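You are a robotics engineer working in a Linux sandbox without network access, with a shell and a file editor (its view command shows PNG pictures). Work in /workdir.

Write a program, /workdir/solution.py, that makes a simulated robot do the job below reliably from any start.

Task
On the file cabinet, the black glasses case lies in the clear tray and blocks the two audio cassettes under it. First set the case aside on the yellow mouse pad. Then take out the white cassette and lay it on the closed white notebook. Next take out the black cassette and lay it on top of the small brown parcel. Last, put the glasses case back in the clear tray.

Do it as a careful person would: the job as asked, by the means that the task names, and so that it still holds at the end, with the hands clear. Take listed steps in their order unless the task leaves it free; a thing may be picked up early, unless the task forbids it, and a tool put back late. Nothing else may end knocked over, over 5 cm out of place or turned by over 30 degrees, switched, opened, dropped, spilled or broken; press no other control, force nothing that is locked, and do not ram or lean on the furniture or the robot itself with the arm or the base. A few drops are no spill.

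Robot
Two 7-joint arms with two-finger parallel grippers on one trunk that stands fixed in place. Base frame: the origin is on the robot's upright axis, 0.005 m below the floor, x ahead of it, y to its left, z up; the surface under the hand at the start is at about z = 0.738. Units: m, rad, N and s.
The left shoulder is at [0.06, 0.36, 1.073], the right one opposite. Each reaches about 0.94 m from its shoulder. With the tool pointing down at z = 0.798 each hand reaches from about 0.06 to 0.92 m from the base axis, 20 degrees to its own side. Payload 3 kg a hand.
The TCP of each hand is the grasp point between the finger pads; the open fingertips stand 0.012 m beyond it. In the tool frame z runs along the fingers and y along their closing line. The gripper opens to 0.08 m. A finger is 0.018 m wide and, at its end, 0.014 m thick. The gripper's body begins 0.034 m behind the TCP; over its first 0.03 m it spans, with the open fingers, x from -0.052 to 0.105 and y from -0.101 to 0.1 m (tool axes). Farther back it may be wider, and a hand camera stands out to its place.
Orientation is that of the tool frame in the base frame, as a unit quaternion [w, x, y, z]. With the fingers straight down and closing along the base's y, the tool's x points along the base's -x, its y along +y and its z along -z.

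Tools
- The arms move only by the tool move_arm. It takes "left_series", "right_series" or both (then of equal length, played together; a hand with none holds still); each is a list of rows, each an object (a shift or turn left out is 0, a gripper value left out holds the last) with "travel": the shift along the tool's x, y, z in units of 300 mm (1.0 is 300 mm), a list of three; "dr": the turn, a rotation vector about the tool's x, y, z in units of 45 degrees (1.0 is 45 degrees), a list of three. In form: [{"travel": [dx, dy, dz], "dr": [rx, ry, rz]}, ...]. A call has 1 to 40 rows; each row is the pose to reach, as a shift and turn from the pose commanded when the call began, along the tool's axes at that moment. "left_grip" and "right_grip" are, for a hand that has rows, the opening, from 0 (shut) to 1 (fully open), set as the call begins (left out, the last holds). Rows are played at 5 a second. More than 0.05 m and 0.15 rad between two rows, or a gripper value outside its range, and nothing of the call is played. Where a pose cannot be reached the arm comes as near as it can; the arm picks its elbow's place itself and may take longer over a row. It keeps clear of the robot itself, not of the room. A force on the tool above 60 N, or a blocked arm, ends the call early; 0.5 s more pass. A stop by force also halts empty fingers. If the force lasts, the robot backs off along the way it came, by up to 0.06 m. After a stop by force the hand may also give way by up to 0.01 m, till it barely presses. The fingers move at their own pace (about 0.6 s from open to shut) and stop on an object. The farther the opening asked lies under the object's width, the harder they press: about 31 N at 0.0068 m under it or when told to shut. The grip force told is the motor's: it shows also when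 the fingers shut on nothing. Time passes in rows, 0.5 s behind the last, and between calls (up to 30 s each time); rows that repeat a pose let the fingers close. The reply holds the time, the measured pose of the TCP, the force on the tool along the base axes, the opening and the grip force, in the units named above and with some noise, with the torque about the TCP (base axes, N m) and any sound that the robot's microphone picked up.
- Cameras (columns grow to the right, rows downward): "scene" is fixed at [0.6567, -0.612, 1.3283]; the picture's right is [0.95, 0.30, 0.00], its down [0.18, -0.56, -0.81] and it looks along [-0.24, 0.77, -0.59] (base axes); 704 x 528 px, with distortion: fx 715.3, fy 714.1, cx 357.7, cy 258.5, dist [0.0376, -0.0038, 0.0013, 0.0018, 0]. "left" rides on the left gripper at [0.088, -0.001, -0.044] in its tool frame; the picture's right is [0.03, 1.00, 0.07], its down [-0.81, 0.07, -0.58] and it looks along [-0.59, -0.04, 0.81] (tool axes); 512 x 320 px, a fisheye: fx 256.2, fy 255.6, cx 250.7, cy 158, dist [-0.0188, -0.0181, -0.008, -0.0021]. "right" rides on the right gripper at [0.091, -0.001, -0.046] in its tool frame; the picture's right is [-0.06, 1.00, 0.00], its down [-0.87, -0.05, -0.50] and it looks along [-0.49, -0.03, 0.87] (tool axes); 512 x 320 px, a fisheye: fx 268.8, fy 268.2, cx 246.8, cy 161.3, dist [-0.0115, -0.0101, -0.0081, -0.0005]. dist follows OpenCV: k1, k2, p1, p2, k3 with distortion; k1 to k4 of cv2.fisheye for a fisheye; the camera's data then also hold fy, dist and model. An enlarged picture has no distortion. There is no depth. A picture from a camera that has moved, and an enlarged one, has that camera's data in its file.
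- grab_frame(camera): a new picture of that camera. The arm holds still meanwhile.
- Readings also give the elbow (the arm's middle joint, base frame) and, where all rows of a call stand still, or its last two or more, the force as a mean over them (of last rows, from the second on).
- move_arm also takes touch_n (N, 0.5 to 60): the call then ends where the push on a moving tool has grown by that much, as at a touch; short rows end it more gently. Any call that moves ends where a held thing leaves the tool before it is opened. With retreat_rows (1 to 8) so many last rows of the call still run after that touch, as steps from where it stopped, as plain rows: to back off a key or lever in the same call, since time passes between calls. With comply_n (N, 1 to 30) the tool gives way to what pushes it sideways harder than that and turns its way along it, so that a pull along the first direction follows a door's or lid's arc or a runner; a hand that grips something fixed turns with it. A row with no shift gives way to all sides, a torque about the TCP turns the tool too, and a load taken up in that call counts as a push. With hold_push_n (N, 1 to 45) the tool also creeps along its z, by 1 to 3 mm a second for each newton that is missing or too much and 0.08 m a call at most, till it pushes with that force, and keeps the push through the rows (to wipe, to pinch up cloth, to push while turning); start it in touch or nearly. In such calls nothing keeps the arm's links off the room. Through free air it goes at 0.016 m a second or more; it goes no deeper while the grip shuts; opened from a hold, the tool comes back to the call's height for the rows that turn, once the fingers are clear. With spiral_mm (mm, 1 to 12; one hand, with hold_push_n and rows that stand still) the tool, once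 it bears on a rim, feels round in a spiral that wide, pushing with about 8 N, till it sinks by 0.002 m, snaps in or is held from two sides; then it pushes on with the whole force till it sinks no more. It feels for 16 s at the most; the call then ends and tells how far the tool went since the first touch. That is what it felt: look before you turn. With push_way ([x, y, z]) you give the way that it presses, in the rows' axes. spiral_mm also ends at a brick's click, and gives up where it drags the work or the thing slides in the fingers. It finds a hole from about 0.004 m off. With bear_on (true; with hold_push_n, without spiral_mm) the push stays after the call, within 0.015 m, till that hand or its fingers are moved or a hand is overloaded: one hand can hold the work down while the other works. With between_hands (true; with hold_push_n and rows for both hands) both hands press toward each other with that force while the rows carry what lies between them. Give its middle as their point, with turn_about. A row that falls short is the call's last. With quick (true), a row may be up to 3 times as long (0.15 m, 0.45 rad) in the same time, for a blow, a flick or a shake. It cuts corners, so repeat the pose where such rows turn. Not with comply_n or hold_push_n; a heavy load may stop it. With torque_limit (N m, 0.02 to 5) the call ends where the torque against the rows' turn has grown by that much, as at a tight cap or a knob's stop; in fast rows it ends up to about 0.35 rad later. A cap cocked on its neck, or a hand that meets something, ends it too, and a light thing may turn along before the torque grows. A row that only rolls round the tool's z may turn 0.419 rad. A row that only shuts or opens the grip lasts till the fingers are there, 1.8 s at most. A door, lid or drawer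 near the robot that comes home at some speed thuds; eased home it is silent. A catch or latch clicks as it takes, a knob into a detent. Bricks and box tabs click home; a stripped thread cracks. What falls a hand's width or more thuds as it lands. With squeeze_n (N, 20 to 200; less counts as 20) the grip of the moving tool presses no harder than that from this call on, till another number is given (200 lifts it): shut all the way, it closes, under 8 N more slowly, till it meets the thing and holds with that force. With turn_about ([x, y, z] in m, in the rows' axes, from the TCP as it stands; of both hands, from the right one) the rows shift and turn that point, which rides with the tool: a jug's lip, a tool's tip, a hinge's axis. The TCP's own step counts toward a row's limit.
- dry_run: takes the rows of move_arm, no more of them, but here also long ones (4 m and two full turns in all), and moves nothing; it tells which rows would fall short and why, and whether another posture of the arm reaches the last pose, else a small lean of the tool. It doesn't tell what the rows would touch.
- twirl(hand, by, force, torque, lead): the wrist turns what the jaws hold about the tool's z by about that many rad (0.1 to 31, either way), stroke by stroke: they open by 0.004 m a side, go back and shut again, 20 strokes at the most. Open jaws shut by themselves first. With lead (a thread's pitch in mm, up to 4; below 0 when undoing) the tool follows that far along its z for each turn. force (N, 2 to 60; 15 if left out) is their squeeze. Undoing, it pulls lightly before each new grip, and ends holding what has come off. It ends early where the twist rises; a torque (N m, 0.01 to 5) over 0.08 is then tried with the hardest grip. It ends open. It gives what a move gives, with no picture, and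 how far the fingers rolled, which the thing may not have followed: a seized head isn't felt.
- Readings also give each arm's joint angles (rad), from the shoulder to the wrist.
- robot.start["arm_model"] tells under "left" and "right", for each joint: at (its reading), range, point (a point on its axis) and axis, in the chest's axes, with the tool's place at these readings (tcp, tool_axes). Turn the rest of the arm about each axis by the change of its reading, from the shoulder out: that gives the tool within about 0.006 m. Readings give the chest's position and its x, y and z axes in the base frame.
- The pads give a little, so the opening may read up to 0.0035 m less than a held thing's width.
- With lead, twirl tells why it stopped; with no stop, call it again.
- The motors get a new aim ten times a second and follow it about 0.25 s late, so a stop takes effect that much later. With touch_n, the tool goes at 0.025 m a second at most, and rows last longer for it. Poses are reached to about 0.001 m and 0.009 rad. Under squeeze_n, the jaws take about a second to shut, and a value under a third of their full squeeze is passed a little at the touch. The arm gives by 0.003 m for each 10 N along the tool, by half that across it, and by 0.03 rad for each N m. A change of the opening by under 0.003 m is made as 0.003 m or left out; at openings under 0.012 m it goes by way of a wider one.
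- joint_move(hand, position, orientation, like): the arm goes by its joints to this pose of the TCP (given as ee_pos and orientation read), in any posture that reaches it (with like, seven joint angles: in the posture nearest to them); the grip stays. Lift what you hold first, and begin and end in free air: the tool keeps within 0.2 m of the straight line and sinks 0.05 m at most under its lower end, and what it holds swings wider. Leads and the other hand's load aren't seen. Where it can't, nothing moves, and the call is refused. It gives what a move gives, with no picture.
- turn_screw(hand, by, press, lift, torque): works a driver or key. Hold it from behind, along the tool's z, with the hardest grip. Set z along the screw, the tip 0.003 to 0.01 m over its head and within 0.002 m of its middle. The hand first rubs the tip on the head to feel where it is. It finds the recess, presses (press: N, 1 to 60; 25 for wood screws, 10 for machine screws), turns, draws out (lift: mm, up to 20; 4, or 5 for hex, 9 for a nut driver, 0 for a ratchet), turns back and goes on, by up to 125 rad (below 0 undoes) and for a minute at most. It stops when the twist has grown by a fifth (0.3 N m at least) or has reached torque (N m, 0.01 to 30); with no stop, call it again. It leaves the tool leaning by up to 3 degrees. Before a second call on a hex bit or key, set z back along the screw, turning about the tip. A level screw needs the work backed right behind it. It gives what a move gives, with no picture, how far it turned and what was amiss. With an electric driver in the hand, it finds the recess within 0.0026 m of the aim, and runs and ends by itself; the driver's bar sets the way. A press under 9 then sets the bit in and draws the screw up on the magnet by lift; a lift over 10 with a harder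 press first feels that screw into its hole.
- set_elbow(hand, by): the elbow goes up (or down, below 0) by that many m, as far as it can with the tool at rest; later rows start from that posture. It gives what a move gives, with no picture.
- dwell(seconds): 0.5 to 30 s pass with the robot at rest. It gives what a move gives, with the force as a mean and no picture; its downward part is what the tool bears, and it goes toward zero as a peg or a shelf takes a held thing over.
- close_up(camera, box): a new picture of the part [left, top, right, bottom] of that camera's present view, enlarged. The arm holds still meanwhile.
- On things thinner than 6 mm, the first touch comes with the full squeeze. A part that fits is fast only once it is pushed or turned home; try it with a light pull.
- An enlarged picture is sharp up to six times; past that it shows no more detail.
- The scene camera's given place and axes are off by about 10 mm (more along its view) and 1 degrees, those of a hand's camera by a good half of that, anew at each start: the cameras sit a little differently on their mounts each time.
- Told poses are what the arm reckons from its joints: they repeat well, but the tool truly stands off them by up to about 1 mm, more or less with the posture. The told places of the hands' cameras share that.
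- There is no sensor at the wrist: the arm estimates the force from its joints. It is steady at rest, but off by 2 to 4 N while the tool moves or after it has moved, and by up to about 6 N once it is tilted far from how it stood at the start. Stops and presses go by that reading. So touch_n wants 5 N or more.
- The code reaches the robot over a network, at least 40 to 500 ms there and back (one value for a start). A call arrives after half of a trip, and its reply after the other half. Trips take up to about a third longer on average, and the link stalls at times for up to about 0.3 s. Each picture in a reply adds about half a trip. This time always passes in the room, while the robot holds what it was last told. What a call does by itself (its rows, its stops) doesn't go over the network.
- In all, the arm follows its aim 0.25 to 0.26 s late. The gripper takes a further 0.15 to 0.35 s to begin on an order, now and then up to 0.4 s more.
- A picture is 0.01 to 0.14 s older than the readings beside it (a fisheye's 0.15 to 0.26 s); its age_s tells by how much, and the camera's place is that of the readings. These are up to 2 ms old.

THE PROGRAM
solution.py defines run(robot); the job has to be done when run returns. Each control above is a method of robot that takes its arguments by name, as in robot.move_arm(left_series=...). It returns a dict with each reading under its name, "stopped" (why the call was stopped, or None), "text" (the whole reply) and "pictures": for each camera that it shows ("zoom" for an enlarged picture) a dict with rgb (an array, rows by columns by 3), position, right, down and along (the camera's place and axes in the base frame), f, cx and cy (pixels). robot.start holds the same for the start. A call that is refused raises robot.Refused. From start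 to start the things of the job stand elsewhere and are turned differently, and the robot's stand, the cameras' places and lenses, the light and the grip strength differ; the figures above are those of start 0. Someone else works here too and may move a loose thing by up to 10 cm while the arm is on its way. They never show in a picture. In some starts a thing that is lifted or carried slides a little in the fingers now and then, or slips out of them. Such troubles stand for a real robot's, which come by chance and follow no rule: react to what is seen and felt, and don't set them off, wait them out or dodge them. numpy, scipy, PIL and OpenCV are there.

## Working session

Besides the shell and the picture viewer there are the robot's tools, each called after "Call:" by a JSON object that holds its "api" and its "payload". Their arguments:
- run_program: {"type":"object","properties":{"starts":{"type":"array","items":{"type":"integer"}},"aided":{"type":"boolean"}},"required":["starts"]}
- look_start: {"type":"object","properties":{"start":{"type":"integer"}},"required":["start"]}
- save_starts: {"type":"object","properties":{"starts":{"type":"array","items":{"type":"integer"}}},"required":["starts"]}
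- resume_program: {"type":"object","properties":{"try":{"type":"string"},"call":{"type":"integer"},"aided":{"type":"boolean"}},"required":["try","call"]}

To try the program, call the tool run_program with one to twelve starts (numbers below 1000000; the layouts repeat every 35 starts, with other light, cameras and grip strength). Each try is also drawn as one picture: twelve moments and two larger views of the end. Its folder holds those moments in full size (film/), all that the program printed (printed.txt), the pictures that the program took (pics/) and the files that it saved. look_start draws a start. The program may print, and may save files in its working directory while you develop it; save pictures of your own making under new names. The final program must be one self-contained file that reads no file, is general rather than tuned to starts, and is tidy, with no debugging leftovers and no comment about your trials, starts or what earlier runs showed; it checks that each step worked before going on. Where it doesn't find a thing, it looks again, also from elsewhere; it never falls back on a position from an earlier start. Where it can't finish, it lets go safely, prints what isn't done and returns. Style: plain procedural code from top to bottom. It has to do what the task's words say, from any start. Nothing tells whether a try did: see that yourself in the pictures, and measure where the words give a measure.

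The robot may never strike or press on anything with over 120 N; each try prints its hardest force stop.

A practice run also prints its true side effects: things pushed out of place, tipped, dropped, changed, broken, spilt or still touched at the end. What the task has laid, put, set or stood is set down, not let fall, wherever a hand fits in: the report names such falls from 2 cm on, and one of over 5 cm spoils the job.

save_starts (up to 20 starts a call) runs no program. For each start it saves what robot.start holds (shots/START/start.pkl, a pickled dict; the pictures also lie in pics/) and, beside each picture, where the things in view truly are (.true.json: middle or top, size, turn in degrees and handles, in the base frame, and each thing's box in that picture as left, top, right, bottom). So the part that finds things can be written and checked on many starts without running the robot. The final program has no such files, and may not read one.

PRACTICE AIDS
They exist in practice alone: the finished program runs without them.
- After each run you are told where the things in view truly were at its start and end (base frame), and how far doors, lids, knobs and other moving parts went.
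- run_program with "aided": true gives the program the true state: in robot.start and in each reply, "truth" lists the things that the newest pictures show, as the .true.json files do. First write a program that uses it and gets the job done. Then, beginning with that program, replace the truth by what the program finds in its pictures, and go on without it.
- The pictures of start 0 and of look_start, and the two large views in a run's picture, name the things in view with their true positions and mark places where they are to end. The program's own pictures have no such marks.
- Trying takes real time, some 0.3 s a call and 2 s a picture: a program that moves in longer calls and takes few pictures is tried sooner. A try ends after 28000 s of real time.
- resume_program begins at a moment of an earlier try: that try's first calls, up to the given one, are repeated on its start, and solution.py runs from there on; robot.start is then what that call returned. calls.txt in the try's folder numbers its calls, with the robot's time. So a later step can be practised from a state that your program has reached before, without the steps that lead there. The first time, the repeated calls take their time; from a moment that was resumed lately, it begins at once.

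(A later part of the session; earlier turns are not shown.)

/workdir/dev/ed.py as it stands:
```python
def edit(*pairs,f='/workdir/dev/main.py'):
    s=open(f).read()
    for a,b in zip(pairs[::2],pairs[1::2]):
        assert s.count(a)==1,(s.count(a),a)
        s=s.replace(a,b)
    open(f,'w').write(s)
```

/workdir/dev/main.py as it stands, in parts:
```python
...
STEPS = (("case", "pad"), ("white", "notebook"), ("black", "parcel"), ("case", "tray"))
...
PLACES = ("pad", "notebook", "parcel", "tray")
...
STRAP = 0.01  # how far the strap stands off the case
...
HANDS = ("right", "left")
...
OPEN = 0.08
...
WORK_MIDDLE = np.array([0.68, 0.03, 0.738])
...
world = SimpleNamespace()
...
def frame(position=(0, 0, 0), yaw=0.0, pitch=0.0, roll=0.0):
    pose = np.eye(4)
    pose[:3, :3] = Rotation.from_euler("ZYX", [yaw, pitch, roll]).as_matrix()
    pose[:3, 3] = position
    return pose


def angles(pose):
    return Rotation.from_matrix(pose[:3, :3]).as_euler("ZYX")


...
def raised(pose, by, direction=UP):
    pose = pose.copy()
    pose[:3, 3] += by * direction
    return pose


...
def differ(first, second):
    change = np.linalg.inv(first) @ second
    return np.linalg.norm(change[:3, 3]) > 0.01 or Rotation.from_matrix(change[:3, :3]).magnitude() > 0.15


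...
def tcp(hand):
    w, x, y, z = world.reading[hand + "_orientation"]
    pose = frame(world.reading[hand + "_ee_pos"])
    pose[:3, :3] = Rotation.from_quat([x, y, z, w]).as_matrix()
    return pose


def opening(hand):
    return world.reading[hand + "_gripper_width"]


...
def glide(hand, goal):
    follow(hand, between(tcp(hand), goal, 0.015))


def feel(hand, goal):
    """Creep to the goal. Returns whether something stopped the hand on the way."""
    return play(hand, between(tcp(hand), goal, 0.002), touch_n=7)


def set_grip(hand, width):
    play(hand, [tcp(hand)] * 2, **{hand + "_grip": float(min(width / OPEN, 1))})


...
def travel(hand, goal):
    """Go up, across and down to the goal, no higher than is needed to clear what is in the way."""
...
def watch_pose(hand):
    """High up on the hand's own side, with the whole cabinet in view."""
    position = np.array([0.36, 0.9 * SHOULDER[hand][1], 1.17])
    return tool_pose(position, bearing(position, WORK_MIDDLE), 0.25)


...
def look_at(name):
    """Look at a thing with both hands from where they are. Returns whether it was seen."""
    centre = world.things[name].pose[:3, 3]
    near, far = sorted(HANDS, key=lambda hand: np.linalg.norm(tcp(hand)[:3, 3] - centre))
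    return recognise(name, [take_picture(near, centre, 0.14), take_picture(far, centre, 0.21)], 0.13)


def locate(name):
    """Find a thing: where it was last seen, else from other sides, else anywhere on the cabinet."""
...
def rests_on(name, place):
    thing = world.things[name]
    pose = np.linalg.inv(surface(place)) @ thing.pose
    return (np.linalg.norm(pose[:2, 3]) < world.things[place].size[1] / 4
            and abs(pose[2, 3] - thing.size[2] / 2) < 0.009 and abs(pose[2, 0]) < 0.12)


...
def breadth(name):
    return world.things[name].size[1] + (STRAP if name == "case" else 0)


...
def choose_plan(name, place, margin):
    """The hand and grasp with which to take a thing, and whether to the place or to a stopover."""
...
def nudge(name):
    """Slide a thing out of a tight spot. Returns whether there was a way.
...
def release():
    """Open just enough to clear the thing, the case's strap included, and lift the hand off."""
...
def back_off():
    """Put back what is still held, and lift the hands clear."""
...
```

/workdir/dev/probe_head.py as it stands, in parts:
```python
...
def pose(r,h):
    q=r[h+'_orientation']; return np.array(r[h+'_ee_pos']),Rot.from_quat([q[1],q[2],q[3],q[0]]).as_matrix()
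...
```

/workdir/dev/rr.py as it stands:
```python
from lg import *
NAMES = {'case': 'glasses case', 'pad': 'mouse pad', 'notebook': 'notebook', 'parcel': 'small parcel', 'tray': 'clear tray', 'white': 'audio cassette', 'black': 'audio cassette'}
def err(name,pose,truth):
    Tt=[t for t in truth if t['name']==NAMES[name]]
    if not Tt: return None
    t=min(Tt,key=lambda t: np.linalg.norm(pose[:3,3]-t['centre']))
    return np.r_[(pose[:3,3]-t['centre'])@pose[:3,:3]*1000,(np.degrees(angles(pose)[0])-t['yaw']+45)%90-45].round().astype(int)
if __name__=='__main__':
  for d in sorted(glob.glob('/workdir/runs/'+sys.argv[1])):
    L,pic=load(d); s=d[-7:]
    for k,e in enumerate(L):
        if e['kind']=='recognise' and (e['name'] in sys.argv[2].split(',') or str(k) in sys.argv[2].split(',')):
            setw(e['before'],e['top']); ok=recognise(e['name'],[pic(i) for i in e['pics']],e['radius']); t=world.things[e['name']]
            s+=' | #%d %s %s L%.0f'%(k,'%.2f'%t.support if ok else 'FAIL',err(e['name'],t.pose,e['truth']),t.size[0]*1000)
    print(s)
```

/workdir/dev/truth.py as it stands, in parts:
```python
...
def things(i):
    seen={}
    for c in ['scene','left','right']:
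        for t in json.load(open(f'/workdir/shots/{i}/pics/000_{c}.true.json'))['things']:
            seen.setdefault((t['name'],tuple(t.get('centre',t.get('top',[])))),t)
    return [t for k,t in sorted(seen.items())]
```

```bash
cd /workdir/dev && sed -n 800,1120p main.py; cat wrap.py; cat drop.py; cat ed.py; cat sum.sh
```

```text
    return np.all(hull.equations @ [*pose[:2, 3], 1] < -0.02)


def on_edge(name):
    return name in CASSETTES and abs(world.things[name].pose[2, 1]) > 0.6


def way_out(name, tree):
    """The level poses through which to slide a thing so that it can be gripped, or comes to lie flat."""
    thing, tray = world.things[name], world.things["tray"]
    middle, normal = thing.pose[:3, 3], thing.pose[:3, 2]
    rise = np.abs(thing.pose[2, :2]) @ thing.size[:2] / 2
    level = frame(middle + rise * UP, angles(thing.pose)[0])
    if on_edge(name):  # lengthwise, till its middle is past the prop
        props = cKDTree(tree.data[tree.data[:, 2] > middle[2], :2])
        ends = [level @ frame([shift, 0, 0]) for shift in sorted(np.linspace(-0.15, 0.15, 31), key=abs)]
        ends = [end for room in (0.05, 0.035) for end in ends if props.query(end[:2, 3])[0] > room and lies_over(PLACES, end)]
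        return [level, ends[0]] if ends else []
    if normal[2] < 0.94:
        return [level, raised(level, 0.035, unit(normal * [1, 1, 0]))]
    if lies_over(["tray"], level):  # a twist between the walls centres it, even where the tray slides along
        centred = raised(tray.pose, (level - tray.pose)[2, 3]) @ frame(yaw=np.pi * (tray.pose[:3, 0] @ level[:3, 0] < 0))
        twist = (tray.size[1] - TRAY_TAPER - breadth(name)) / thing.size[0]
        return [level, centred @ frame(yaw=np.copysign(twist, centred[:3, 1] @ level[:3, 0])), centred]
    near = tree.data[np.abs(tree.data[:, 2] - middle[2]) < rise + thing.size[2]]
    moves = [(10 * length + 0.8 * abs(turn), length * np.exp(1j * heading), turn) for length, heading, turn
             in product(np.geomspace(0.008, 0.15, 12), np.radians(np.arange(0, 360, 15)), (0, -0.5, 0.5, -1, 1))]
    best, way = np.inf, []
    for effort, shift, turn in sorted(moves, key=lambda move: move[0]):
        if effort >= best:
            break
        end = level @ frame(spatial(shift, 0), turn)
        end = end if lies_over(["notebook"], end) else raised(end, -2 * rise)
        if intrusion(name, end, near) > 0.002:
            continue
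        poses = [level @ frame(spatial(share * shift, 0), share * turn) for share in np.linspace(0, 1, 8)]
        push = max(intrusion(name, pose, near) for pose in poses)
        if push < 0.015 and lies_over(PLACES, end):
            for cost, _, _ in grips(name, end, tree, 0.004)[:1]:
                best, way = cheapest([(best, way), (effort + cost + 100 * push, poses)])
    return way


# ---------------------------------------------------------------- handling

def nudge(name):
    """Slide a thing out of a tight spot. Returns whether there was a way.

    The fingertips drag it by its top or, where it leans on its edge, push it by its end.
    """
    thing, tree = world.things[name], obstacles(name)
    way = way_out(name, tree)
    if not way:
        return False
    spot = apply(thing.pose, [0, 0, thing.size[2] / 2])
    if on_edge(name):
        spot -= (thing.size[0] / 2 + 0.035) * unit((way[-1] - way[0])[:3, 3]) + 0.012 * UP
    options = []
    for hand, quarter, lean in product(HANDS, range(4), LEANS):
        touch = tool_pose(spot + TIP * UP, angles(way[0])[0] + quarter * np.pi / 2, lean)
        poses = [pose @ np.linalg.inv(way[0]) @ touch for pose in way]
        spread = 0.066 if quarter % 2 and not on_edge(name) else 0.012
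        room = min(0, clearance(tree, np.vstack([finger_balls(pose, spread) for pose in poses])))
        cost = abs(lean) + 10 * abs(touch[:3, 1] @ thing.pose[:3, 2]) - 30 * spread - 500 * room
        options.append((cost + max(pose_cost(hand, pose, tree) for pose in poses), hand, poses, spread))
    cost, hand, poses, spread = cheapest(options)
    if cost == np.inf:
        return False
    park(OTHER[hand])
    travel(hand, raised(poses[0], 0.06))
    set_grip(hand, spread)
    if on_edge(name):
        if not feel(hand, poses[0]):
            feel(hand, poses[-1])
    elif feel(hand, raised(poses[0], -0.01)) and abs(sunk := (tcp(hand) - poses[0])[2, 3]) < 0.008:
        play(hand, [raised(pose, sunk) for pose in through(poses, 0.002)], hold_push_n=6)
    glide(hand, raised(tcp(hand), 0.08))
    set_grip(hand, OPEN)
    return True


def tip_over(name, place):
    """Pinch a cassette that stands on its edge, and lean it on its back where there is room. Returns whether it can."""
    thing, tree = world.things[name], obstacles(name)
    if not on_edge(name):
        return False
    side = np.sign(thing.pose[2, 1])
    leaning = frame([0, -side * 0.01, thing.size[1] / 2], roll=side * np.pi / 3)
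    options = []
    for hand, turn, lean, shift in product(HANDS, (0, np.pi), LEANS, (-0.038, -0.02, 0, 0.02, 0.038)):
        grasp = frame([shift, side * thing.size[1] / 2, 0], roll=-side * np.pi / 2) @ tool_pose(np.zeros(3), turn, lean)
        pose = thing.pose @ grasp
        cost = pose_cost(hand, pose, tree) if clearance(tree, finger_balls(pose, 0.02)) > 0.004 else np.inf
        for target, yaw in product((place, "tray"), (0, np.pi)):
            goal = surface(target) @ frame(yaw=yaw) @ leaning @ grasp
            options.append((cost + abs(lean) + 10 * abs(shift) + pose_cost(hand, goal, tree), hand, grasp, goal))
    cost, hand, grasp, goal = cheapest(options)
    if cost == np.inf:
        return False
    pose = thing.pose @ grasp
    park(OTHER[hand])
    travel(hand, raised(pose, -0.05, pose[:3, 2]))
    set_grip(hand, 0.028)
    feel(hand, pose)
    set_grip(hand, 0)
    if abs(opening(hand) - thing.size[2]) > 0.004:
        set_grip(hand, 0.028)
        raise Setback(f"the fingers missed the edge of the {LABEL[name]}")
    world.held = SimpleNamespace(name=name, hand=hand, grasp=grasp, origin=pose)
    travel(hand, raised(goal, 0.04))
    feel(hand, raised(goal, -0.012))
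    release()
    set_grip(hand, OPEN)
    return True


def pick_up(plan):
    """Look at the thing from just above it and grip it, unless it has been moved. Returns whether it is held."""
    name, hand = plan.name, plan.hand
    planned = world.things[name].pose
    park(OTHER[hand])
    travel(hand, raised(plan.origin, 0.08, planned[:3, 2]))
    if not look_at(name) or differ(planned, world.things[name].pose):
        return False
    thing = world.things[name]
    pose, normal = thing.pose @ plan.grasp, thing.pose[:3, 2]
    set_grip(hand, breadth(name) + 0.007)
    glide(hand, raised(pose, 0.04, normal))
    feel(hand, raised(pose, 0.005, normal))
    set_grip(hand, breadth(name) + 0.003)  # the tray's walls slope inward
    feel(hand, pose)
    if (tcp(hand) - pose)[:3, 3] @ normal < 0.004:
        set_grip(hand, 0)
        if thing.size[1] - 0.008 < opening(hand) < breadth(name) + 0.004:
            world.held = altered(plan, grasp=np.linalg.inv(thing.pose) @ tcp(hand))
            return True
        set_grip(hand, opening(hand) + 0.01)
    raise Setback(f"the fingers did not get round the {LABEL[name]}")


def still_holding():
    set_grip(world.held.hand, 0)
    return opening(world.held.hand) > 0.006


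def aim():
    """See how the thing sits in the fingers now. Returns the tool's pose that lays it on its target."""
    held = world.held
    hand, name, thing = held.hand, held.name, world.things[held.name]
    pictures = [take_picture(side, thing.pose[:3, 3], 0.1) for side in (hand, OTHER[hand])]
    guesses = [altered(thing, pose=thing.pose @ frame([slide, 0, 0], 0, pitch))
               for slide, pitch in product((0, -0.007, 0.007), (0, -0.15, 0.15))]
    seen = max((fit(name, guess, pictures, [0.006, 0.004] + FINE, GRIPPED)[0] for guess in guesses),
               key=lambda match: match.support)
    pose = seen.pose if seen.support > 0.65 else thing.pose
    yaw, pitch, _ = angles(pose)
    tree = obstacles(name)
    for share in (1, 0.5, 0):  # level it as far as the arm's reach allows
        grasp = np.linalg.inv(frame(pose[:3, 3], yaw, share * pitch)) @ tcp(hand)
        cost, goal = best_lay(hand, name, grasp, held.target, tree)
        if cost < np.inf:
            held.grasp = grasp
            return goal
    return lay_pose()


def lay_pose():
    held = world.held
    cost, goal = best_lay(held.hand, held.name, held.grasp, held.target, obstacles(held.name))
    if cost == np.inf:
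        raise Setback(f"the {LABEL[held.target]} is out of reach with this grip")
    return goal


def release():
    """Open just enough to clear the thing, the case's strap included, and lift the hand off."""
    hand, thing = world.held.hand, world.things[world.held.name]
    overhang = max(0, thing.size[1] + STRAP - 0.002 - opening(hand)) if world.held.name == "case" else 0
    world.held = None
    set_grip(hand, opening(hand) + overhang + 0.009)
    glide(hand, raised(tcp(hand), overhang / 2, -thing.pose[:3, 1]))
    glide(hand, raised(tcp(hand), 0.08))


def target_stays():
    """Whether the target is still where it was. In doubt, look from higher up, where less of it is hidden."""
    hand, target = world.held.hand, world.held.target
    planned = world.things[target]
    if not look_at(target) or differ(planned.pose, world.things[target].pose):
        world.things[target] = planned
        travel(hand, raised(tcp(hand), 0.1))
        if not look_at(target):
            raise Setback(f"the {LABEL[target]} is not where it was")
        if differ(planned.pose, world.things[target].pose):
            return False
    world.things[target] = planned  # that was seen with nothing in the way
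    return True


def put_down():
    """Carry the held thing over its target, check that this is still there, and set it down by touch."""
    hand, name, target = world.held.hand, world.held.name, world.held.target
    hover = 0.052 if target == "tray" else 0.03
    for _ in range(4):
        travel(hand, raised(lay_pose(), hover))
        if not target_stays():
            continue
        goal = aim()
        glide(hand, raised(goal, hover - 0.008))
        if still_holding() and feel(hand, raised(goal, -0.012)) and tcp(hand)[2, 3] < goal[2, 3] + 0.012:
            return release()
        if not still_holding():
            raise Setback(f"the {LABEL[name]} slipped out")
    raise Setback(f"the {LABEL[name]} does not come down on the {LABEL[target]}")


def back_off():
    """Put back what is still held, and lift the hands clear."""
    if world.held and still_holding():
        hand = world.held.hand
        with suppress(Setback):
            travel(hand, raised(world.held.origin, 0.055))
        feel(hand, raised(tcp(hand), world.top - tcp(hand)[2, 3]))
        release()
    world.held = None
    for hand in HANDS:
        if tcp(hand)[2, 3] < world.top + 0.13:
            play(hand, between(tcp(hand), raised(tcp(hand), world.top + 0.14 - tcp(hand)[2, 3]), 0.015))
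        set_grip(hand, OPEN)
        lift_elbow(hand)


def transfer(name, place):
    """Move a thing to a place, and look again after each try till it is seen to rest there."""
    world.failed_grips = []
    laid, tray_was = False, None
    for _ in range(16):
        locate(name)
        locate(place)
        if laid and rests_on(name, place):
            return
        look_at("tray")
        laid, plan = False, choose_plan(name, place, 0.0015 * len(world.failed_grips) - 0.001)
        try:
            if not plan:
                tray_was = tray_was or world.things["tray"]
                shoved = np.linalg.norm((world.things["tray"].pose - tray_was.pose)[:2, 3]) > 0.03
                if tip_over(name, place) or (not shoved and nudge(name)):
                    world.failed_grips = []
                    continue
                survey()
                plan = choose_plan(name, place, -0.005)
                if not plan:
                    break
            if pick_up(plan):
                put_down()
                laid = True
        except Setback as setback:
            print(f"Trying the {LABEL[name]} again: {setback}")
            world.failed_grips += [plan.origin] if plan else []
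            back_off()
    if not rests_on(name, place):
        raise Setback(f"the {LABEL[name]} could not be brought to the {LABEL[place]}")


def run(robot):
    world.robot, world.reading, world.held = robot, robot.start, None
    world.things, world.top = {}, WORK_MIDDLE[2]
    world.clutter = {hand: np.zeros((0, 3)) for hand in HANDS}
    world.correction = {hand: np.eye(4) for hand in HANDS}
    world.mount = {hand: np.linalg.inv(tcp(hand)) @ camera_pose(robot.start["pictures"][hand]) for hand in HANDS}
    undone = list(STEPS)
    try:
        explore()
        for name, place in STEPS:
            survey()
            transfer(name, place)
            undone.remove((name, place))
        for hand in HANDS:
            park(hand)
        for name, place in STEPS[1:]:
            undone = [(name, place)]
            locate(name)
            locate(place)
            if not rests_on(name, place):
                transfer(name, place)
        print("Done: the cassettes lie on the notebook and the parcel, and the glasses case is back in the tray.")
    except (Setback, robot.Refused) as setback:
        print(f"Stopped: {setback}.")
        print("Not done:", "; ".join(f"{LABEL[name]} to the {LABEL[place]}" for name, place in undone))
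    with suppress(Setback):
        back_off()
        for hand in HANDS:
            park(hand)


# ======== development wrapper
import pickle, time, builtins, traceback
_LOG, _PICS, _TXT = [], [], []
def _say(*a):
    _TXT.append('%6.1f ' % world.reading['t'] + ' '.join(str(x) for x in a))
def _p(pose): return '(%.4f %.4f %.4f | %.1f %.1f %.1f)' % (*pose[:3, 3], *np.degrees(angles(pose)))
def _wrap(name):
    def deco(f):
        orig = globals()[name]
        globals()[name] = lambda *a, **k: f(orig, *a, **k)
    return deco
_NAMES = {'case': 'glasses case', 'pad': 'mouse pad', 'notebook': 'notebook', 'parcel': 'small parcel', 'tray': 'clear tray', 'white': 'audio cassette', 'black': 'audio cassette'}
def _err(name, pose):
    T = [t for t in _R.truth if t['name'] == _NAMES[name]]
    if not T: return ''
    t = min(T, key=lambda t: np.linalg.norm(pose[:3, 3] - t['centre']))
    return 'ERR %s yaw %.0f tilt %s' % (((pose[:3, 3] - t['centre']) @ pose[:3, :3] * 1000).round().astype(int), (np.degrees(angles(pose)[0]) - t['yaw'] + 45) % 90 - 45, t.get('tilt'))
class _Robot:
    def __init__(s, r): s.r, s.start, s.Refused, s.truth, s.n = r, r.start, r.Refused, [], 0
    def move_arm(s, **k):
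        s.n += 1; r = s.r.move_arm(**k)
        extra = [l for l in r['text'].split('chest axes')[-1].split('\n')[1:] if l.strip()]
        if (r['stopped'] and 'touch_n' not in k) or any('ound' in l for l in extra): _say('  STOP call', s.n, (r['stopped'] or '')[:70], [l for l in extra if 'ound' in l])
        return r
    def set_elbow(s, **k):
        s.n += 1; r = s.r.set_elbow(**k); q = r[k['hand'] + '_joint angles']
        if abs(q[2]) > 0.5 or r['stopped']: _say('  elbow', q[:3], r['stopped'])
        return r
    def close_up(s, **k):
        s.n += 1; r = s.r.close_up(**k)
        new = r.get('truth') or []
        s.truth = new + [t for t in s.truth if t['name'] not in {u['name'] for u in new}]
        return r
def _things(): return {n: (t.pose.copy(), t.size.copy(), t.support) for n, t in world.things.items()}
@_wrap('take_picture')
def _(o, hand, *a):
    p = o(hand, *a); p.id = len(_PICS); _PICS.append({**vars(p), 'rgb': cv2.imencode('.jpg', p.rgb.astype(np.uint8), [1, 97])[1], 'hand': hand}); return p
@_wrap('recognise')
def _(o, name, pictures, radius):
    before = _things(); ok = o(name, pictures, radius); t = world.things[name]
    _LOG.append(dict(kind='recognise', name=name, pics=[p.id for p in pictures], radius=radius, before=before, after=_things(), ok=ok, top=world.top, truth=_R.truth))
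    d = np.linalg.norm((before[name][0] - t.pose)[:3, 3])
    _say('  see#%d' % (len(_LOG) - 1), name, '%.2f' % t.support if ok else 'FAILED', _p(t.pose), 'L %.3f' % t.size[0], 'MOVED %.3f' % d if d > 0.01 and before[name][2] else '', _err(name, t.pose))
    return ok
@_wrap('raised_points')
def _(o, pictures):
    X = o(pictures); _LOG.append(dict(kind='survey', pics=[p.id for p in pictures], points=X.astype(np.float32), top=world.top, things=_things(), truth=_R.truth)); return X
@_wrap('fit')
def _(o, name, thing, pictures, reaches, slack):
    r = o(name, thing, pictures, reaches, slack)
    if slack is WITH_CAMERA: _say('calib', len(pictures), '%.3f' % r[0].support, _p(r[1]), _err(name, r[0].pose))
    _R.fits.append(r[0]); del _R.fits[:-9]
    return r
@_wrap('choose_plan')
def _(o, name, place, leeway):
    t0 = time.process_time(); p = o(name, place, leeway)
    _LOG.append(dict(kind='plan', name=name, place=place, things=_things(), clutter=dict(world.clutter), top=world.top, correction=world.correction, mount=world.mount, reading={k: v for k, v in world.reading.items() if k not in ('pictures', 'truth')}))
    if p:
        tree = obstacles(name); G = world.things[name].pose @ p.grasp; c, Q = best_lay(p.hand, name, p.grasp, p.target, tree)
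        _say('PLAN#%d' % (len(_LOG) - 1), name, p.target, p.hand, 'call', _R.n, _p(p.grasp @ DOWN), 'cost %.2f %.2f' % (pose_cost(p.hand, G, tree), c), 'room %.3f %.3f' % (clearance(tree, arm_balls(p.hand, G)), clearance(tree, arm_balls(p.hand, Q))), 'finger %.4f' % clearance(tree, finger_balls(G, breadth(name) + 0.003)), '%.1fs' % (time.process_time() - t0))
    else: _say('PLAN#%d NONE' % (len(_LOG) - 1), name, 'call', _R.n)
    return p
@_wrap('way_out')
def _(o, name, tree):
    t0 = time.process_time(); r = o(name, tree); _say('NUDGE', len(r), r and _p(np.linalg.inv(r[0]) @ r[-1]), '%.1fs' % (time.process_time() - t0)); return r
@_wrap('tip_over')
def _(o, *a):
    r = o(*a)
    if r: _say('NUDGE tipped over')
    return r
@_wrap('feel')
def _(o, hand, goal, *a, **k):
    r = o(hand, goal, *a, **k); _say('  feel', ((tcp(hand) - goal)[:3, 3] * 1000).round(1), (world.reading['stopped'] or ':').split(':')[1][:16]); return r
@_wrap('pick_up')
def _(o, plan):
    r = o(plan)
    if r: _say('  grip %.4f of %.4f force' % (opening(plan.hand), world.things[plan.name].size[1]), world.reading[plan.hand + '_grip_force'], 'call', _R.n)
    return r
@_wrap('aim')
def _(o):
    h = world.held; was = world.things[h.name].pose.copy(); before = _things(); r = o(); b = max(_R.fits, key=lambda f: f.support)
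    _LOG.append(dict(kind='aim', name=h.name, pics=[len(_PICS) - 2, len(_PICS) - 1], before=before, after={h.name: (b.pose, b.size, b.support)}, top=world.top))
    _say('  aim#%d %.2f' % (len(_LOG) - 1, b.support), _p(np.linalg.inv(was) @ b.pose), 'w %.4f' % opening(h.hand), _err(h.name, b.pose)); return r
@_wrap('follow')
def _(o, hand, poses):
    if len(poses) > 6:
        tree = obstacles(world.held and world.held.name)
        room = clearance(tree, np.vstack([arm_balls(hand, p) for p in poses]))
        if room < 0.008: _say('  tight %.3f' % room)
        if world.held: _say('  carry height %.3f' % (max((p @ np.linalg.inv(world.held.grasp))[2, 3] for p in poses) - world.things[world.held.name].size[2] / 2 - world.top))
    try: return o(hand, poses)
    except Setback as e:
        if 'fell short' in str(e): _say('STOP short', len(poses), _p(tcp(hand) @ DOWN), _p(poses[-1] @ DOWN), world.reading[hand + '_joint angles'], repr(world.reading['text'].split('left_ee_pos')[0]), repr(world.reading['text'].split('chest axes')[-1][50:]))
        raise
def print(*a):
    _say('PRINT', *a)
    if not str(a[0]).startswith('Trying'): builtins.print(*a)
@_wrap('run')
def _(o, robot):
    global _R
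    _R = _Robot(robot); _R.fits = []
    try:
        if 'RESUME' in globals():
            e = pickle.load(open('/workdir/runs/%s/log.pkl' % RESUME[0], 'rb'))[0][RESUME[1]]
            _R.start = {**robot.start, 'pictures': {h: robot.grab_frame(camera=h)['pictures'][h] for h in HANDS}}
            world.robot, world.reading, world.held, world.top, world.clutter, world.failed_grips = _R, _R.start, None, e['top'], e['clutter'], []
            world.things = {n: SimpleNamespace(pose=p, size=s, support=u) for n, (p, s, u) in e['things'].items()}
            world.mount = {h: np.linalg.inv(tcp(h)) @ camera_pose(_R.start['pictures'][h]) for h in HANDS}
            if 'correction' in e: world.correction = e['correction']
            else:
                C = [[float(x) for x in l.split('(')[1].split(')')[0].replace('|', '').split()] for l in open('/workdir/runs/%s/trace.txt' % RESUME[0]) if 'calib' in l]
                world.correction = {h: frame(c[:3], *np.radians(c[3:])) for h, c in zip(HANDS, C)}
            experiment()
        else: o(_R)
    except Exception: _say(traceback.format_exc()); print('CRASH', traceback.format_exc()[-100:])
    finally:
        _say('cpu', time.process_time())
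        open('trace.txt', 'w').write('\n'.join(_TXT) + '\n'); pickle.dump((_LOG, _PICS), open('log.pkl', 'wb'))

# ======== practice harness: lets things fall on purpose
_DROPS = {('case', 'pad'): 1, ('white', 'notebook'): 1, ('black', 'parcel'): 2, ('case', 'tray'): 1}
_D = SimpleNamespace(rng=None)
@_wrap('transfer')
def _(o, name, place):
    if _D.rng is None: _D.rng = np.random.default_rng(int(abs(world.robot.start['right_ee_pos'][0]) * 1e4) + SEED)
    _D.step, _D.first = (name, place), world.things[name].pose.copy(); return o(name, place)
@_wrap('put_down')
def _(o):
    h = world.held
    if _DROPS[_D.step] > 0:
        _DROPS[_D.step] -= 1
        a, b = _D.first[:3, 3], surface(_D.step[1])[:3, 3]; way = (b - a) * [1, 1, 0]; tree = obstacles(h.name)
        for k in range(30):
            at = a + _D.rng.uniform(*{'pad': (0.1, 0.5), 'notebook': (0.1, 0.5), 'parcel': (0.6, 0.8) if _DROPS[_D.step] else (0.1, 0.5), 'tray': (0.5, 0.95)}[_D.step[1]]) * way
            at[2] = world.top + world.things[h.name].size[2] / 2 + {'case': 0.06, 'white': 0.069, 'black': 0.085}[h.name]
            G = frame(at, _D.rng.uniform(-0.5, 0.5)) @ frame(-world.things[h.name].pose[:3, 3]) @ tcp(h.hand)
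            G = G if k or _D.rng.uniform() < 0.6 else frame(at - world.things[h.name].pose[:3, 3]) @ tcp(h.hand)
            G = frame(at, angles(G @ np.linalg.inv(h.grasp))[0]) @ h.grasp
            if pose_cost(h.hand, G, tree) < 1: break
        else: return o()
        d = unit(way) * 0.02; travel(h.hand, frame(-d) @ G); world.held = None
        play(h.hand, [G, frame(d) @ G], **{h.hand + '_grip': 1.0}); world.things[h.name].pose = G @ np.linalg.inv(h.grasp)
        _say('DROP', h.name, 'call', _R.n); raise Setback('dropped on purpose')
    return o()
def edit(*pairs,f='/workdir/dev/main.py'):
    s=open(f).read()
    for a,b in zip(pairs[::2],pairs[1::2]):
        assert s.count(a)==1,(s.count(a),a)
        s=s.replace(a,b)
    open(f,'w').write(s)
#!/bin/bash
for d in /workdir/runs/$1*; do echo "== ${d##*/} plans $(grep -c PLAN $d/trace.txt)"; grep -E "DROP|NUDGE|STOP|PRINT [^D]|FAILED|MOVED|tight|NONE|Error|elbow" $d/trace.txt | grep -vE "see#3 |on purpose" | sed -E 's/ +/ /g; s/L 0\.[0-9]+ //; s/PRINT Trying the//; s/stopped in row//' | cut -c1-125 | head -${2:-30}; done
```

```bash
cd /workdir/dev && cp main.py main_v5.py && cat x4.py; ls; tail -40 ../solution.py; cat tv.py wo.py pl.py cg.py
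```

```text
def experiment():
    transfer('white','notebook'); transfer('black','parcel')
avg.py
cal.py
cal0.py
cal2.py
cg.py
cl.py
collect.py
dp.py
dp6.py
drop.py
ed.py
et.py
ev.py
ev1.py
ev2.py
ev3.py
ev4.py
ev5.py
ev6.py
fk.py
geo.py
ja.py
lg.py
main.py
main_v1.py
main_v2.py
main_v3.py
main_v4.py
main_v5.py
mont.py
motion.py
pl.py
probe2_head.py
probe_head.py
rr.py
shape.py
shape2.py
sum.sh
truth.py
tt.py
tv.py
v1.py
vision.py
vision0.py
vl.py
vs.py
wo.py
wrap.py
x1.py
x2.py
x3.py
x4.py
x5.py
        tree = obstacles(world.held and world.held.name)
        room = clearance(tree, np.vstack([arm_balls(hand, p) for p in poses]))
        if room < 0.008: _say('  tight %.3f' % room)
        if world.held: _say('  carry height %.3f' % (max((p @ np.linalg.inv(world.held.grasp))[2, 3] for p in poses) - world.things[world.held.name].size[2] / 2 - world.top))
    try: return o(hand, poses)
    except Setback as e:
        if 'fell short' in str(e): _say('STOP short', len(poses), _p(tcp(hand) @ DOWN), _p(poses[-1] @ DOWN), world.reading[hand + '_joint angles'], repr(world.reading['text'].split('left_ee_pos')[0]), repr(world.reading['text'].split('chest axes')[-1][50:]))
        raise
def print(*a):
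    _say('PRINT', *a)
    if not str(a[0]).startswith('Trying'): builtins.print(*a)
@_wrap('run')
def _(o, robot):
    global _R
    _R = _Robot(robot); _R.fits = []
    try:
        if 'RESUME' in globals():
            e = pickle.load(open('/workdir/runs/%s/log.pkl' % RESUME[0], 'rb'))[0][RESUME[1]]
            _R.start = {**robot.start, 'pictures': {h: robot.grab_frame(camera=h)['pictures'][h] for h in HANDS}}
            world.robot, world.reading, world.held, world.top, world.clutter, world.failed_grips = _R, _R.start, None, e['top'], e['clutter'], []
            world.things = {n: SimpleNamespace(pose=p, size=s, support=u) for n, (p, s, u) in e['things'].items()}
            world.mount = {h: np.linalg.inv(tcp(h)) @ camera_pose(_R.start['pictures'][h]) for h in HANDS}
            if 'correction' in e: world.correction = e['correction']
            else:
                C = [[float(x) for x in l.split('(')[1].split(')')[0].replace('|', '').split()] for l in open('/workdir/runs/%s/trace.txt' % RESUME[0]) if 'calib' in l]
                world.correction = {h: frame(c[:3], *np.radians(c[3:])) for h, c in zip(HANDS, C)}
            experiment()
        else: o(_R)
    except Exception: _say(traceback.format_exc()); print('CRASH', traceback.format_exc()[-100:])
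    finally:
        _say('cpu', time.process_time())
        open('trace.txt', 'w').write('\n'.join(_TXT) + '\n'); pickle.dump((_LOG, _PICS), open('log.pkl', 'wb'))
RESUME=('023_start76',18)
def experiment():
    hand='right'; c=tcp(hand)[:3,3].copy()
    def snap(tag):
        take_picture('left',c,0.085)
        print(tag,opening(hand),tcp(hand)[2,3],[(np.round(t['centre'],3).tolist(),t.get('tilt')) for t in _R.truth if t['name']=='glasses case'])
    y=frame(yaw=np.radians(-108.1))[:3,1]
    set_grip(hand,0.0591+0.006); snap('loose'); feel(hand,raised(tcp(hand),-0.008)); snap('dip'); set_grip(hand,0.0591+0.0085+0.005); glide(hand,raised(tcp(hand),0.0042,-y)); snap('side'); glide(hand,raised(tcp(hand),0.02)); snap('up'); glide(hand,raised(tcp(hand),0.06)); snap('up')
from rr import *
def top(n,r):
    im=np.full((500,500,3),255,np.uint8); c=world.things[n].pose; M=np.linalg.inv(frame(c[:3,3],angles(c)[0]))
    px=lambda P:(250+apply(M,P)[...,:2]*[1,-1]*1250).astype(np.int32)
    for k,col in (('tray',(255,0,0)),('notebook',(0,160,0)),('parcel',(0,100,200)),('pad',(0,220,220)),('case',(0,0,0)),('white',(150,150,150)),('black',(60,60,60))):
        if world.things[k].support and k!=n:
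            for p in px(thing_points(k)): cv2.circle(im,tuple(map(int,p)),1,col,-1)
    for p in px(np.vstack(list(world.clutter.values()))): cv2.circle(im,tuple(map(int,p)),1,(255,0,255),-1)
    box=np.array([[1,1,0],[1,-1,0],[-1,-1,0],[-1,1,0]])*world.things[n].size/2
    cv2.polylines(im,[px(apply(c,box))],True,(0,0,0),2)
    for q in r[1:]: cv2.polylines(im,[px(apply(q,box))],True,(0,0,255),1)
    return im
ims=[]
for a in sys.argv[1:]:
    d,ks=a.split(':'); L,pic=load('/workdir/runs/'+d)
    for k in ks.split(','):
        e=L[int(k)]; t0=time.time()
        setw(e['things'],e['top']); world.clutter=e['clutter']; world.reading=e['reading']; world.failed_grips=[]; world.held=None; n=e['name']
        p=choose_plan(n,e['place'],0.001); r=way_out(n,obstacles(n))
        print(d,k,n,P_(world.things[n].pose),'top %.4f'%world.top,'plan' if p else 'none',len(r),r and P_(np.linalg.inv(r[0])@r[-1]),'%.1fs'%(time.time()-t0))
        im=top(n,r); cv2.putText(im,d[4:]+'#'+k,(5,20),0,0.6,(0,0,0),2); ims.append(im)
while len(ims)%3: ims.append(ims[0]*0)
cv2.imwrite('/workdir/tmp/a.png',np.vstack([np.hstack(ims[i:i+3]) for i in range(0,len(ims),3)]))
from rr import *
for a in sys.argv[1:]:
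    d,ks=a.split(':'); L,pic=load('/workdir/runs/'+d)
    for k in ks.split(','):
        e=L[int(k)]; t0=time.time()
        if e['kind']=='plan':
            setw(e['things'],e['top']); world.clutter=e['clutter']; world.reading=e['reading']; world.failed_grips=[]; world.held=None; n=e['name']
            p=choose_plan(n,e['place'],0.001); r=way_out(n,obstacles(n))
            print(d,k,n,P_(world.things[n].pose),'plan' if p else 'none',len(r),r and P_(np.linalg.inv(r[0])@r[-1]),r and intrusion(n,r[-1],thing_points('notebook'),FINGER_LANE)[0],'%.1fs'%(time.time()-t0))
        else:
            setw(e['before'],e['top']); ok=recognise(e['name'],[pic(i) for i in e['pics']],e['radius']); t=world.things[e['name']]
            print(d,k,e['name'],ok,'%.2f'%t.support,P_(t.pose),err(e['name'],t.pose,e['truth']),'%.1fs'%(time.time()-t0))
from rr import *
for d in sorted(glob.glob('/workdir/runs/'+sys.argv[1])):
    L,pic=load(d); s=d[-7:]
    for k,e in enumerate(L):
        if e['kind']=='plan':
            setw(e['things'],e['top']); world.clutter=e['clutter']; world.reading=e['reading']; world.failed_grips=[]; world.held=None; n=e['name']
            p=choose_plan(n,e['place'],0.001)
            s+=' | #%d %s %s'%(k,n,'%.1f'%(1000*clearance(obstacles(n),finger_balls(p.origin,breadth(n)+0.003))) if p else 'NONE')
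    print(s)
from rr import *
import re
rows=[]
for d in sorted(glob.glob('/workdir/runs/01[0167]*')+glob.glob('/workdir/runs/023*')):
    L,pic=load(d); lines=open(d+'/trace.txt').read().split('\n'); last=None
    for i,l in enumerate(lines):
        m=re.search(r'see#(\d+) case',l)
        if m: last=int(m.group(1))
        m=re.search(r'grip (\S+) of (\S+)',l)
        if m and m.group(2)!='0.0640':
            e=L[last]; t=T(e['after']['case']); P=[pic(j) for j in e['pics']]
            r=max((fit('case',altered(t,pose=t.pose@frame(roll=a)),P,[0.004]+FINE,LOOSE)[0] for a in (0,)),key=lambda f:f.support); r=fit('case',r,P,FINE,LOOSE)[0]
            tl=[u.get('tilt') for u in e['truth'] if u['name']=='glasses case']
            nxt=next((x for x in lines[i:] if 'DROP' in x or 'again' in x or re.search(r'see#\d+ case',x)),'')
            rows.append((round(np.degrees(angles(r.pose)[2])),tl[0] if tl else -1,round(np.degrees(angles(r.pose)[1])),round(1000*(float(m.group(1))-float(m.group(2)))),'M' if 'MOVED' in nxt or 'FAILED' in nxt else ''))
print(' '.join('%d/%s/p%d:%d%s'%r for r in sorted(rows)))
```

```bash
cd /workdir/dev && sed -i 's/,0\.001)/,-0.001)/' tv.py wo.py pl.py && python3 - <<'E'
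from ed import edit
edit('''    yaw, pitch, roll = angles(thing.pose)
    if name == "case" and abs(roll) < 0.3:
        thing.pose = frame(thing.pose[:3, 3], yaw, pitch)  # it rocks on its round back
''','',
'''    hand, thing = world.held.hand, world.things[world.held.name]
    overhang = max(0, thing.size[1] + STRAP - 0.002 - opening(hand)) if world.held.name == "case" else 0
    world.held = None
    set_grip(hand, opening(hand) + overhang + 0.009)
    glide(hand, raised(tcp(hand), overhang / 2, -thing.pose[:3, 1]))
    glide(hand, raised(tcp(hand), 0.08))
''','''    hand, name = world.held.hand, world.held.name
    width = opening(hand)
    overhang = breadth(name) - 0.002 - width
    world.held = None
    if name == "case" and overhang > 0.004:  # the strap lies over a finger: back out from under it
        set_grip(hand, width + 0.006)
        feel(hand, raised(tcp(hand), -0.008))
        set_grip(hand, width + overhang + 0.005)
        glide(hand, raised(tcp(hand), overhang / 2, -world.things[name].pose[:3, 1]))
    else:
        set_grip(hand, width + 0.01)
    glide(hand, raised(tcp(hand), 0.08))
''',
'''    feel(hand, raised(goal, -0.012))
    release()
    set_grip(hand, OPEN)
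''','''    feel(hand, raised(goal, -0.012))
    world.held = None
    set_grip(hand, 0.04)
    glide(hand, raised(tcp(hand), -0.06, tcp(hand)[:3, 2]))
    set_grip(hand, OPEN)
''',
'''def is_lookalike(name, thing, pictures):
    """Whether a match is really the other cassette, or the white writing pad under the tray."""
''','''def is_false_match(name, thing, pictures):
    """Whether a match lies inside the cabinet, or is really the other cassette or the writing pad under the tray."""
    if thing.pose[2, 3] - np.linalg.norm(thing.pose[2, :3] * thing.size / 2) < world.top - 0.007:
        return True
''','if not is_lookalike(','if not is_false_match(')
E
python3 tv.py 023_start79:34; grep -n "PLAN#3\|NUDGE\|PRINT" ../runs/023_start79/trace.txt | cut -c1-160 | head -30
```

```text
023_start79 34 white (0.6822 0.0365 0.7361 | -133.7 -0.7 3.1) top 0.7284 none 0 [] 1.6s
18: 153.8 PRINT Trying the glasses case again: dropped on purpose
43: 252.7 PRINT Trying the white cassette again: stopped in row 10 (right hand): the held thing left the tool; the commanded pose is now the measured one
47: 258.0 PLAN#34 NONE white call 176
48: 258.0 NUDGE 0 [] 1.4s
49: 287.8 PLAN#37 NONE white call 193
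50: 287.8 PRINT Stopped: the white cassette could not be brought to the notebook.
51: 287.8 PRINT Not done: white cassette to the notebook; black cassette to the parcel; glasses case to the tray
```

View /workdir/tmp/a.png

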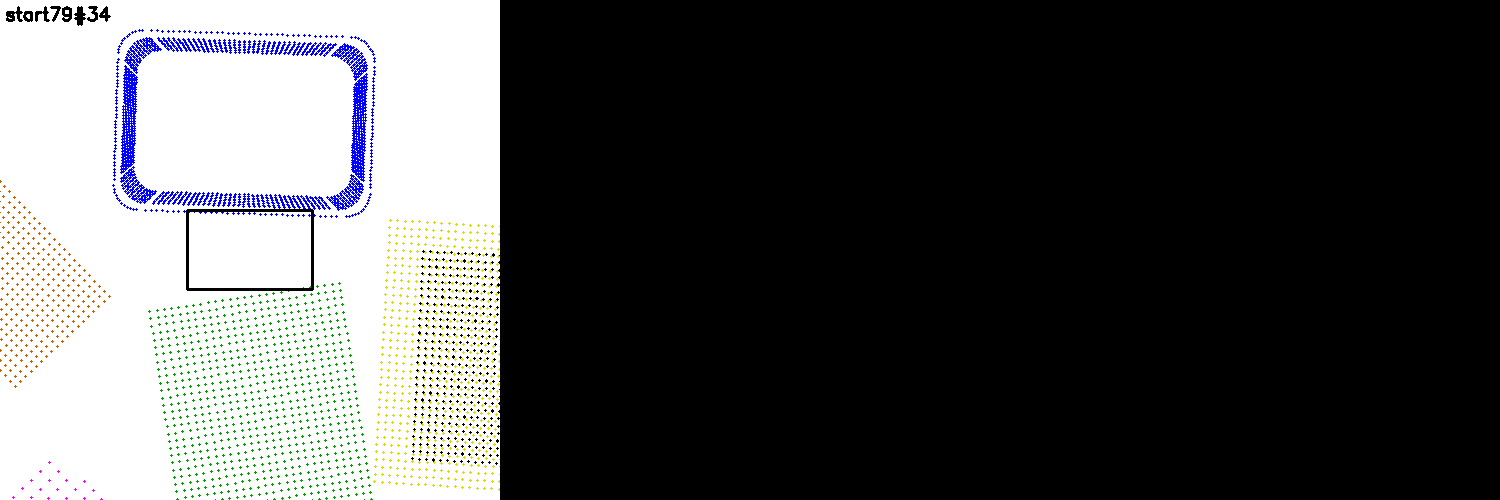

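```bash
cd /workdir; for d in runs/00[5-9]* runs/01[0-6]*; do [ -f $d/trace.txt ] && grep -H "MOVED" $d/trace.txt | grep -v "see#3 " | sed -E 's/ +/ /g; s/runs\///; s/\/trace.txt//; s/\(.*\)//; s/ERR.*//' ; done | head -70
```

```text
009_start1: 205.2 see#24 white 0.99  L 0.100 MOVED 0.061 
011_start35: 269.4 see#34 black 0.99  L 0.100 MOVED 0.038 
011_start42: 204.1 see#24 white 0.99  L 0.100 MOVED 0.060 
011_start43: 255.9 see#34 white 0.79  L 0.100 MOVED 0.068 
011_start43: 261.7 see#35 white 0.94  L 0.100 MOVED 0.067 
011_start43: 266.5 see#36 white 0.79  L 0.100 MOVED 0.068 
011_start43: 272.2 see#37 white 0.95  L 0.100 MOVED 0.068 
011_start43: 285.6 see#38 black 0.96  L 0.100 MOVED 0.042 
011_start48: 240.2 see#24 white 0.99  L 0.100 MOVED 0.061 
011_start48: 268.0 see#28 white 0.98  L 0.100 MOVED 0.058 
011_start50: 326.1 see#34 black 0.98  L 0.100 MOVED 0.042 
015_start47: 291.5 see#5 black 0.99  L 0.100 MOVED 0.018 
015_start47: 307.9 see#7 black 0.99  L 0.100 MOVED 0.011 
015_start47: 340.8 see#11 black 0.99  L 0.100 MOVED 0.013 
015_start47: 356.5 see#13 black 0.99  L 0.100 MOVED 0.011 
016_start42: 150.7 see#15 case 0.95  L 0.146 MOVED 0.062 
016_start42: 239.2 see#31 white 0.99  L 0.100 MOVED 0.057 
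016_start42: 270.9 see#36 white 0.99  L 0.100 MOVED 0.061 
016_start42: 301.1 see#40 white 0.99  L 0.100 MOVED 0.022 
016_start42: 328.0 see#44 white 1.00  L 0.100 MOVED 0.010 
016_start42: 404.9 see#60 white 1.00  L 0.100 MOVED 0.010 
016_start42: 447.4 see#68 white 1.00  L 0.100 MOVED 0.030 
016_start42: 578.8 see#87 black 0.96  L 0.100 MOVED 0.077 
016_start42: 600.6 see#92 black 0.98  L 0.100 MOVED 0.077 
016_start42: 631.6 see#97 black 0.99  L 0.100 MOVED 0.086 
016_start42: 659.5 see#101 black 0.99  L 0.100 MOVED 0.040 
016_start42: 801.8 see#127 case 0.97  L 0.145 MOVED 0.054 
016_start43: 144.0 see#15 case 0.95  L 0.153 MOVED 0.056 
016_start43: 243.0 see#51 white 0.99  L 0.100 MOVED 0.066 
016_start43: 265.1 see#56 white 0.99  L 0.100 MOVED 0.057 
016_start43: 286.9 see#61 white 0.99  L 0.100 MOVED 0.058 
016_start43: 309.8 see#65 white 0.99  L 0.100 MOVED 0.019 
016_start43: 397.0 see#81 black 0.99  L 0.100 MOVED 0.083 
016_start43: 443.3 see#89 black 0.99  L 0.100 MOVED 0.010 
016_start43: 490.5 see#97 black 0.99  L 0.100 MOVED 0.020 
016_start43: 538.6 see#107 black 1.00  L 0.100 MOVED 0.026 
016_start43: 560.5 see#112 black 0.99  L 0.100 MOVED 0.079 
016_start43: 674.7 see#133 case 0.89  L 0.154 MOVED 0.029 
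016_start44: 185.8 see#15 case 0.73  L 0.160 MOVED 0.025 
016_start44: 200.4 see#19 case 0.92  L 0.164 MOVED 0.017 
016_start44: 349.8 see#41 white 0.99  L 0.100 MOVED 0.055 
016_start44: 390.9 see#46 white 0.99  L 0.100 MOVED 0.061 
016_start44: 420.2 see#50 white 0.98  L 0.100 MOVED 0.016 
016_start47: 152.9 see#15 case 0.95  L 0.147 MOVED 0.058 
016_start47: 253.6 see#32 white 0.97  L 0.100 MOVED 0.049 
016_start47: 285.5 see#36 white 0.99  L 0.100 MOVED 0.026 
016_start47: 469.9 see#72 white 0.99  L 0.100 MOVED 0.040 
016_start50: 179.7 see#15 case 0.96  L 0.152 MOVED 0.055 
016_start50: 327.3 see#34 white 0.91  L 0.100 MOVED 0.068 
016_start50: 350.8 see#40 white 0.99  L 0.100 MOVED 0.019 
016_start50: 371.6 see#44 white 0.99  L 0.100 MOVED 0.023 
016_start50: 393.9 see#48 white 0.99  L 0.100 MOVED 0.010 
016_start50: 439.5 see#56 white 0.99  L 0.100 MOVED 0.011 
016_start50: 530.0 see#72 white 0.99  L 0.100 MOVED 0.013 
016_start50: 530.0 see#74 tray 0.75  L 0.192 MOVED 0.011 
016_start50: 553.6 see#76 white 0.99  L 0.100 MOVED 0.014 
016_start50: 553.6 see#78 tray 0.73  L 0.192 MOVED 0.010 
016_start51: 143.7 see#15 case 0.96  L 0.162 MOVED 0.056 
```

```bash
cd /workdir/dev && python3 - <<'E'
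from ed import edit
edit('''"parcel": 0.72, "tray": 0.62}''','''"parcel": 0.72, "tray": 0.65}''',
'''    best, way = np.inf, []
    for effort''','''    away = level[:3, 1] * np.sign(level[:3, 1] @ (middle - tray.pose[:3, 3]))
    best, way = np.inf, [level, raised(level, 0.02, away)] if shoved("notebook") < 0.025 else []
    for effort''',
'''def way_out(name, tree):''','''def shoved(place):
    """How far a place has been pushed since a thing first had to be slid."""
    pose = world.things[place].pose
    return np.linalg.norm((pose - world.unshoved.setdefault(place, pose))[:2, 3])


def way_out(name, tree):''',
'''    glide(hand, raised(tcp(hand), 0.08))
    set_grip(hand, OPEN)
    return True


def tip_over''','''    glide(hand, raised(tcp(hand), 0.08))
    set_grip(hand, OPEN)
    thing.pose = way[-1] @ np.linalg.inv(way[0]) @ thing.pose
    return True


def tip_over''',
'''    laid, tray_was = False, None
    for _ in range(16):
        locate(name)
        locate(place)
        if laid and rests_on(name, place):
            return
        look_at("tray")
        laid, plan = False, choose_plan(name, place, 0.0015 * len(world.failed_grips) - 0.001)
        try:
            if not plan:
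                tray_was = tray_was or world.things["tray"]
                shoved = np.linalg.norm((world.things["tray"].pose - tray_was.pose)[:2, 3]) > 0.03
                if tip_over(name, place) or (not shoved and nudge(name)):
''','''    laid = False
    for _ in range(16):
        locate(name)
        park(*HANDS)
        locate(place)
        if laid and rests_on(name, place):
            return
        for other in PLACES:
            if other != place:
                look_at(other)
        laid, plan = False, choose_plan(name, place, 0.004 * len(world.failed_grips) - 0.001)
        try:
            if not plan:
                if tip_over(name, place) or (shoved("tray") < 0.03 and nudge(name)):
''',
'''def park(hand):
    if differ(tcp(hand), watch_pose(hand)):
        travel(hand, watch_pose(hand))
''','''def park(*hands):
    for hand in hands:
        if differ(tcp(hand), watch_pose(hand)):
            travel(hand, watch_pose(hand))
''',
'''        for hand in HANDS:
            park(hand)
        for name, place in STEPS[1:]:''','''        for name, place in STEPS[1:]:''',
'''        back_off()
        for hand in HANDS:
            park(hand)
''','''        back_off()
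        park(*HANDS)
''',
'''    world.things, world.top = {}, WORK_MIDDLE[2]''','''    world.things, world.unshoved, world.top = {}, {}, WORK_MIDDLE[2]''')
E
grep -h " tray " ../runs/0{09,10,11,17,23}*/trace.txt | grep -v FAILED | grep "see#" | awk '{print $4}' | sort | uniq -c | tr '\n' ' '; grep -h " tray FAILED" ../runs/0{09,10,11,17,23}*/trace.txt | wc -l
(cat main.py wrap.py drop.py; echo SEED=1) > ../solution.py; python3 -m pyflakes main.py
```

```text
      1 0.66       4 0.67       1 0.68       1 0.69       3 0.71       4 0.72       5 0.73       9 0.74      10 0.75      11 0.76      23 0.77      24 0.78      29 0.79      24 0.80      27 0.81      24 0.82      17 0.83      19 0.84      18 0.85      13 0.86      13 0.87      11 0.88       8 0.89       3 0.90 0
python3.13: No module named pyflakes
```

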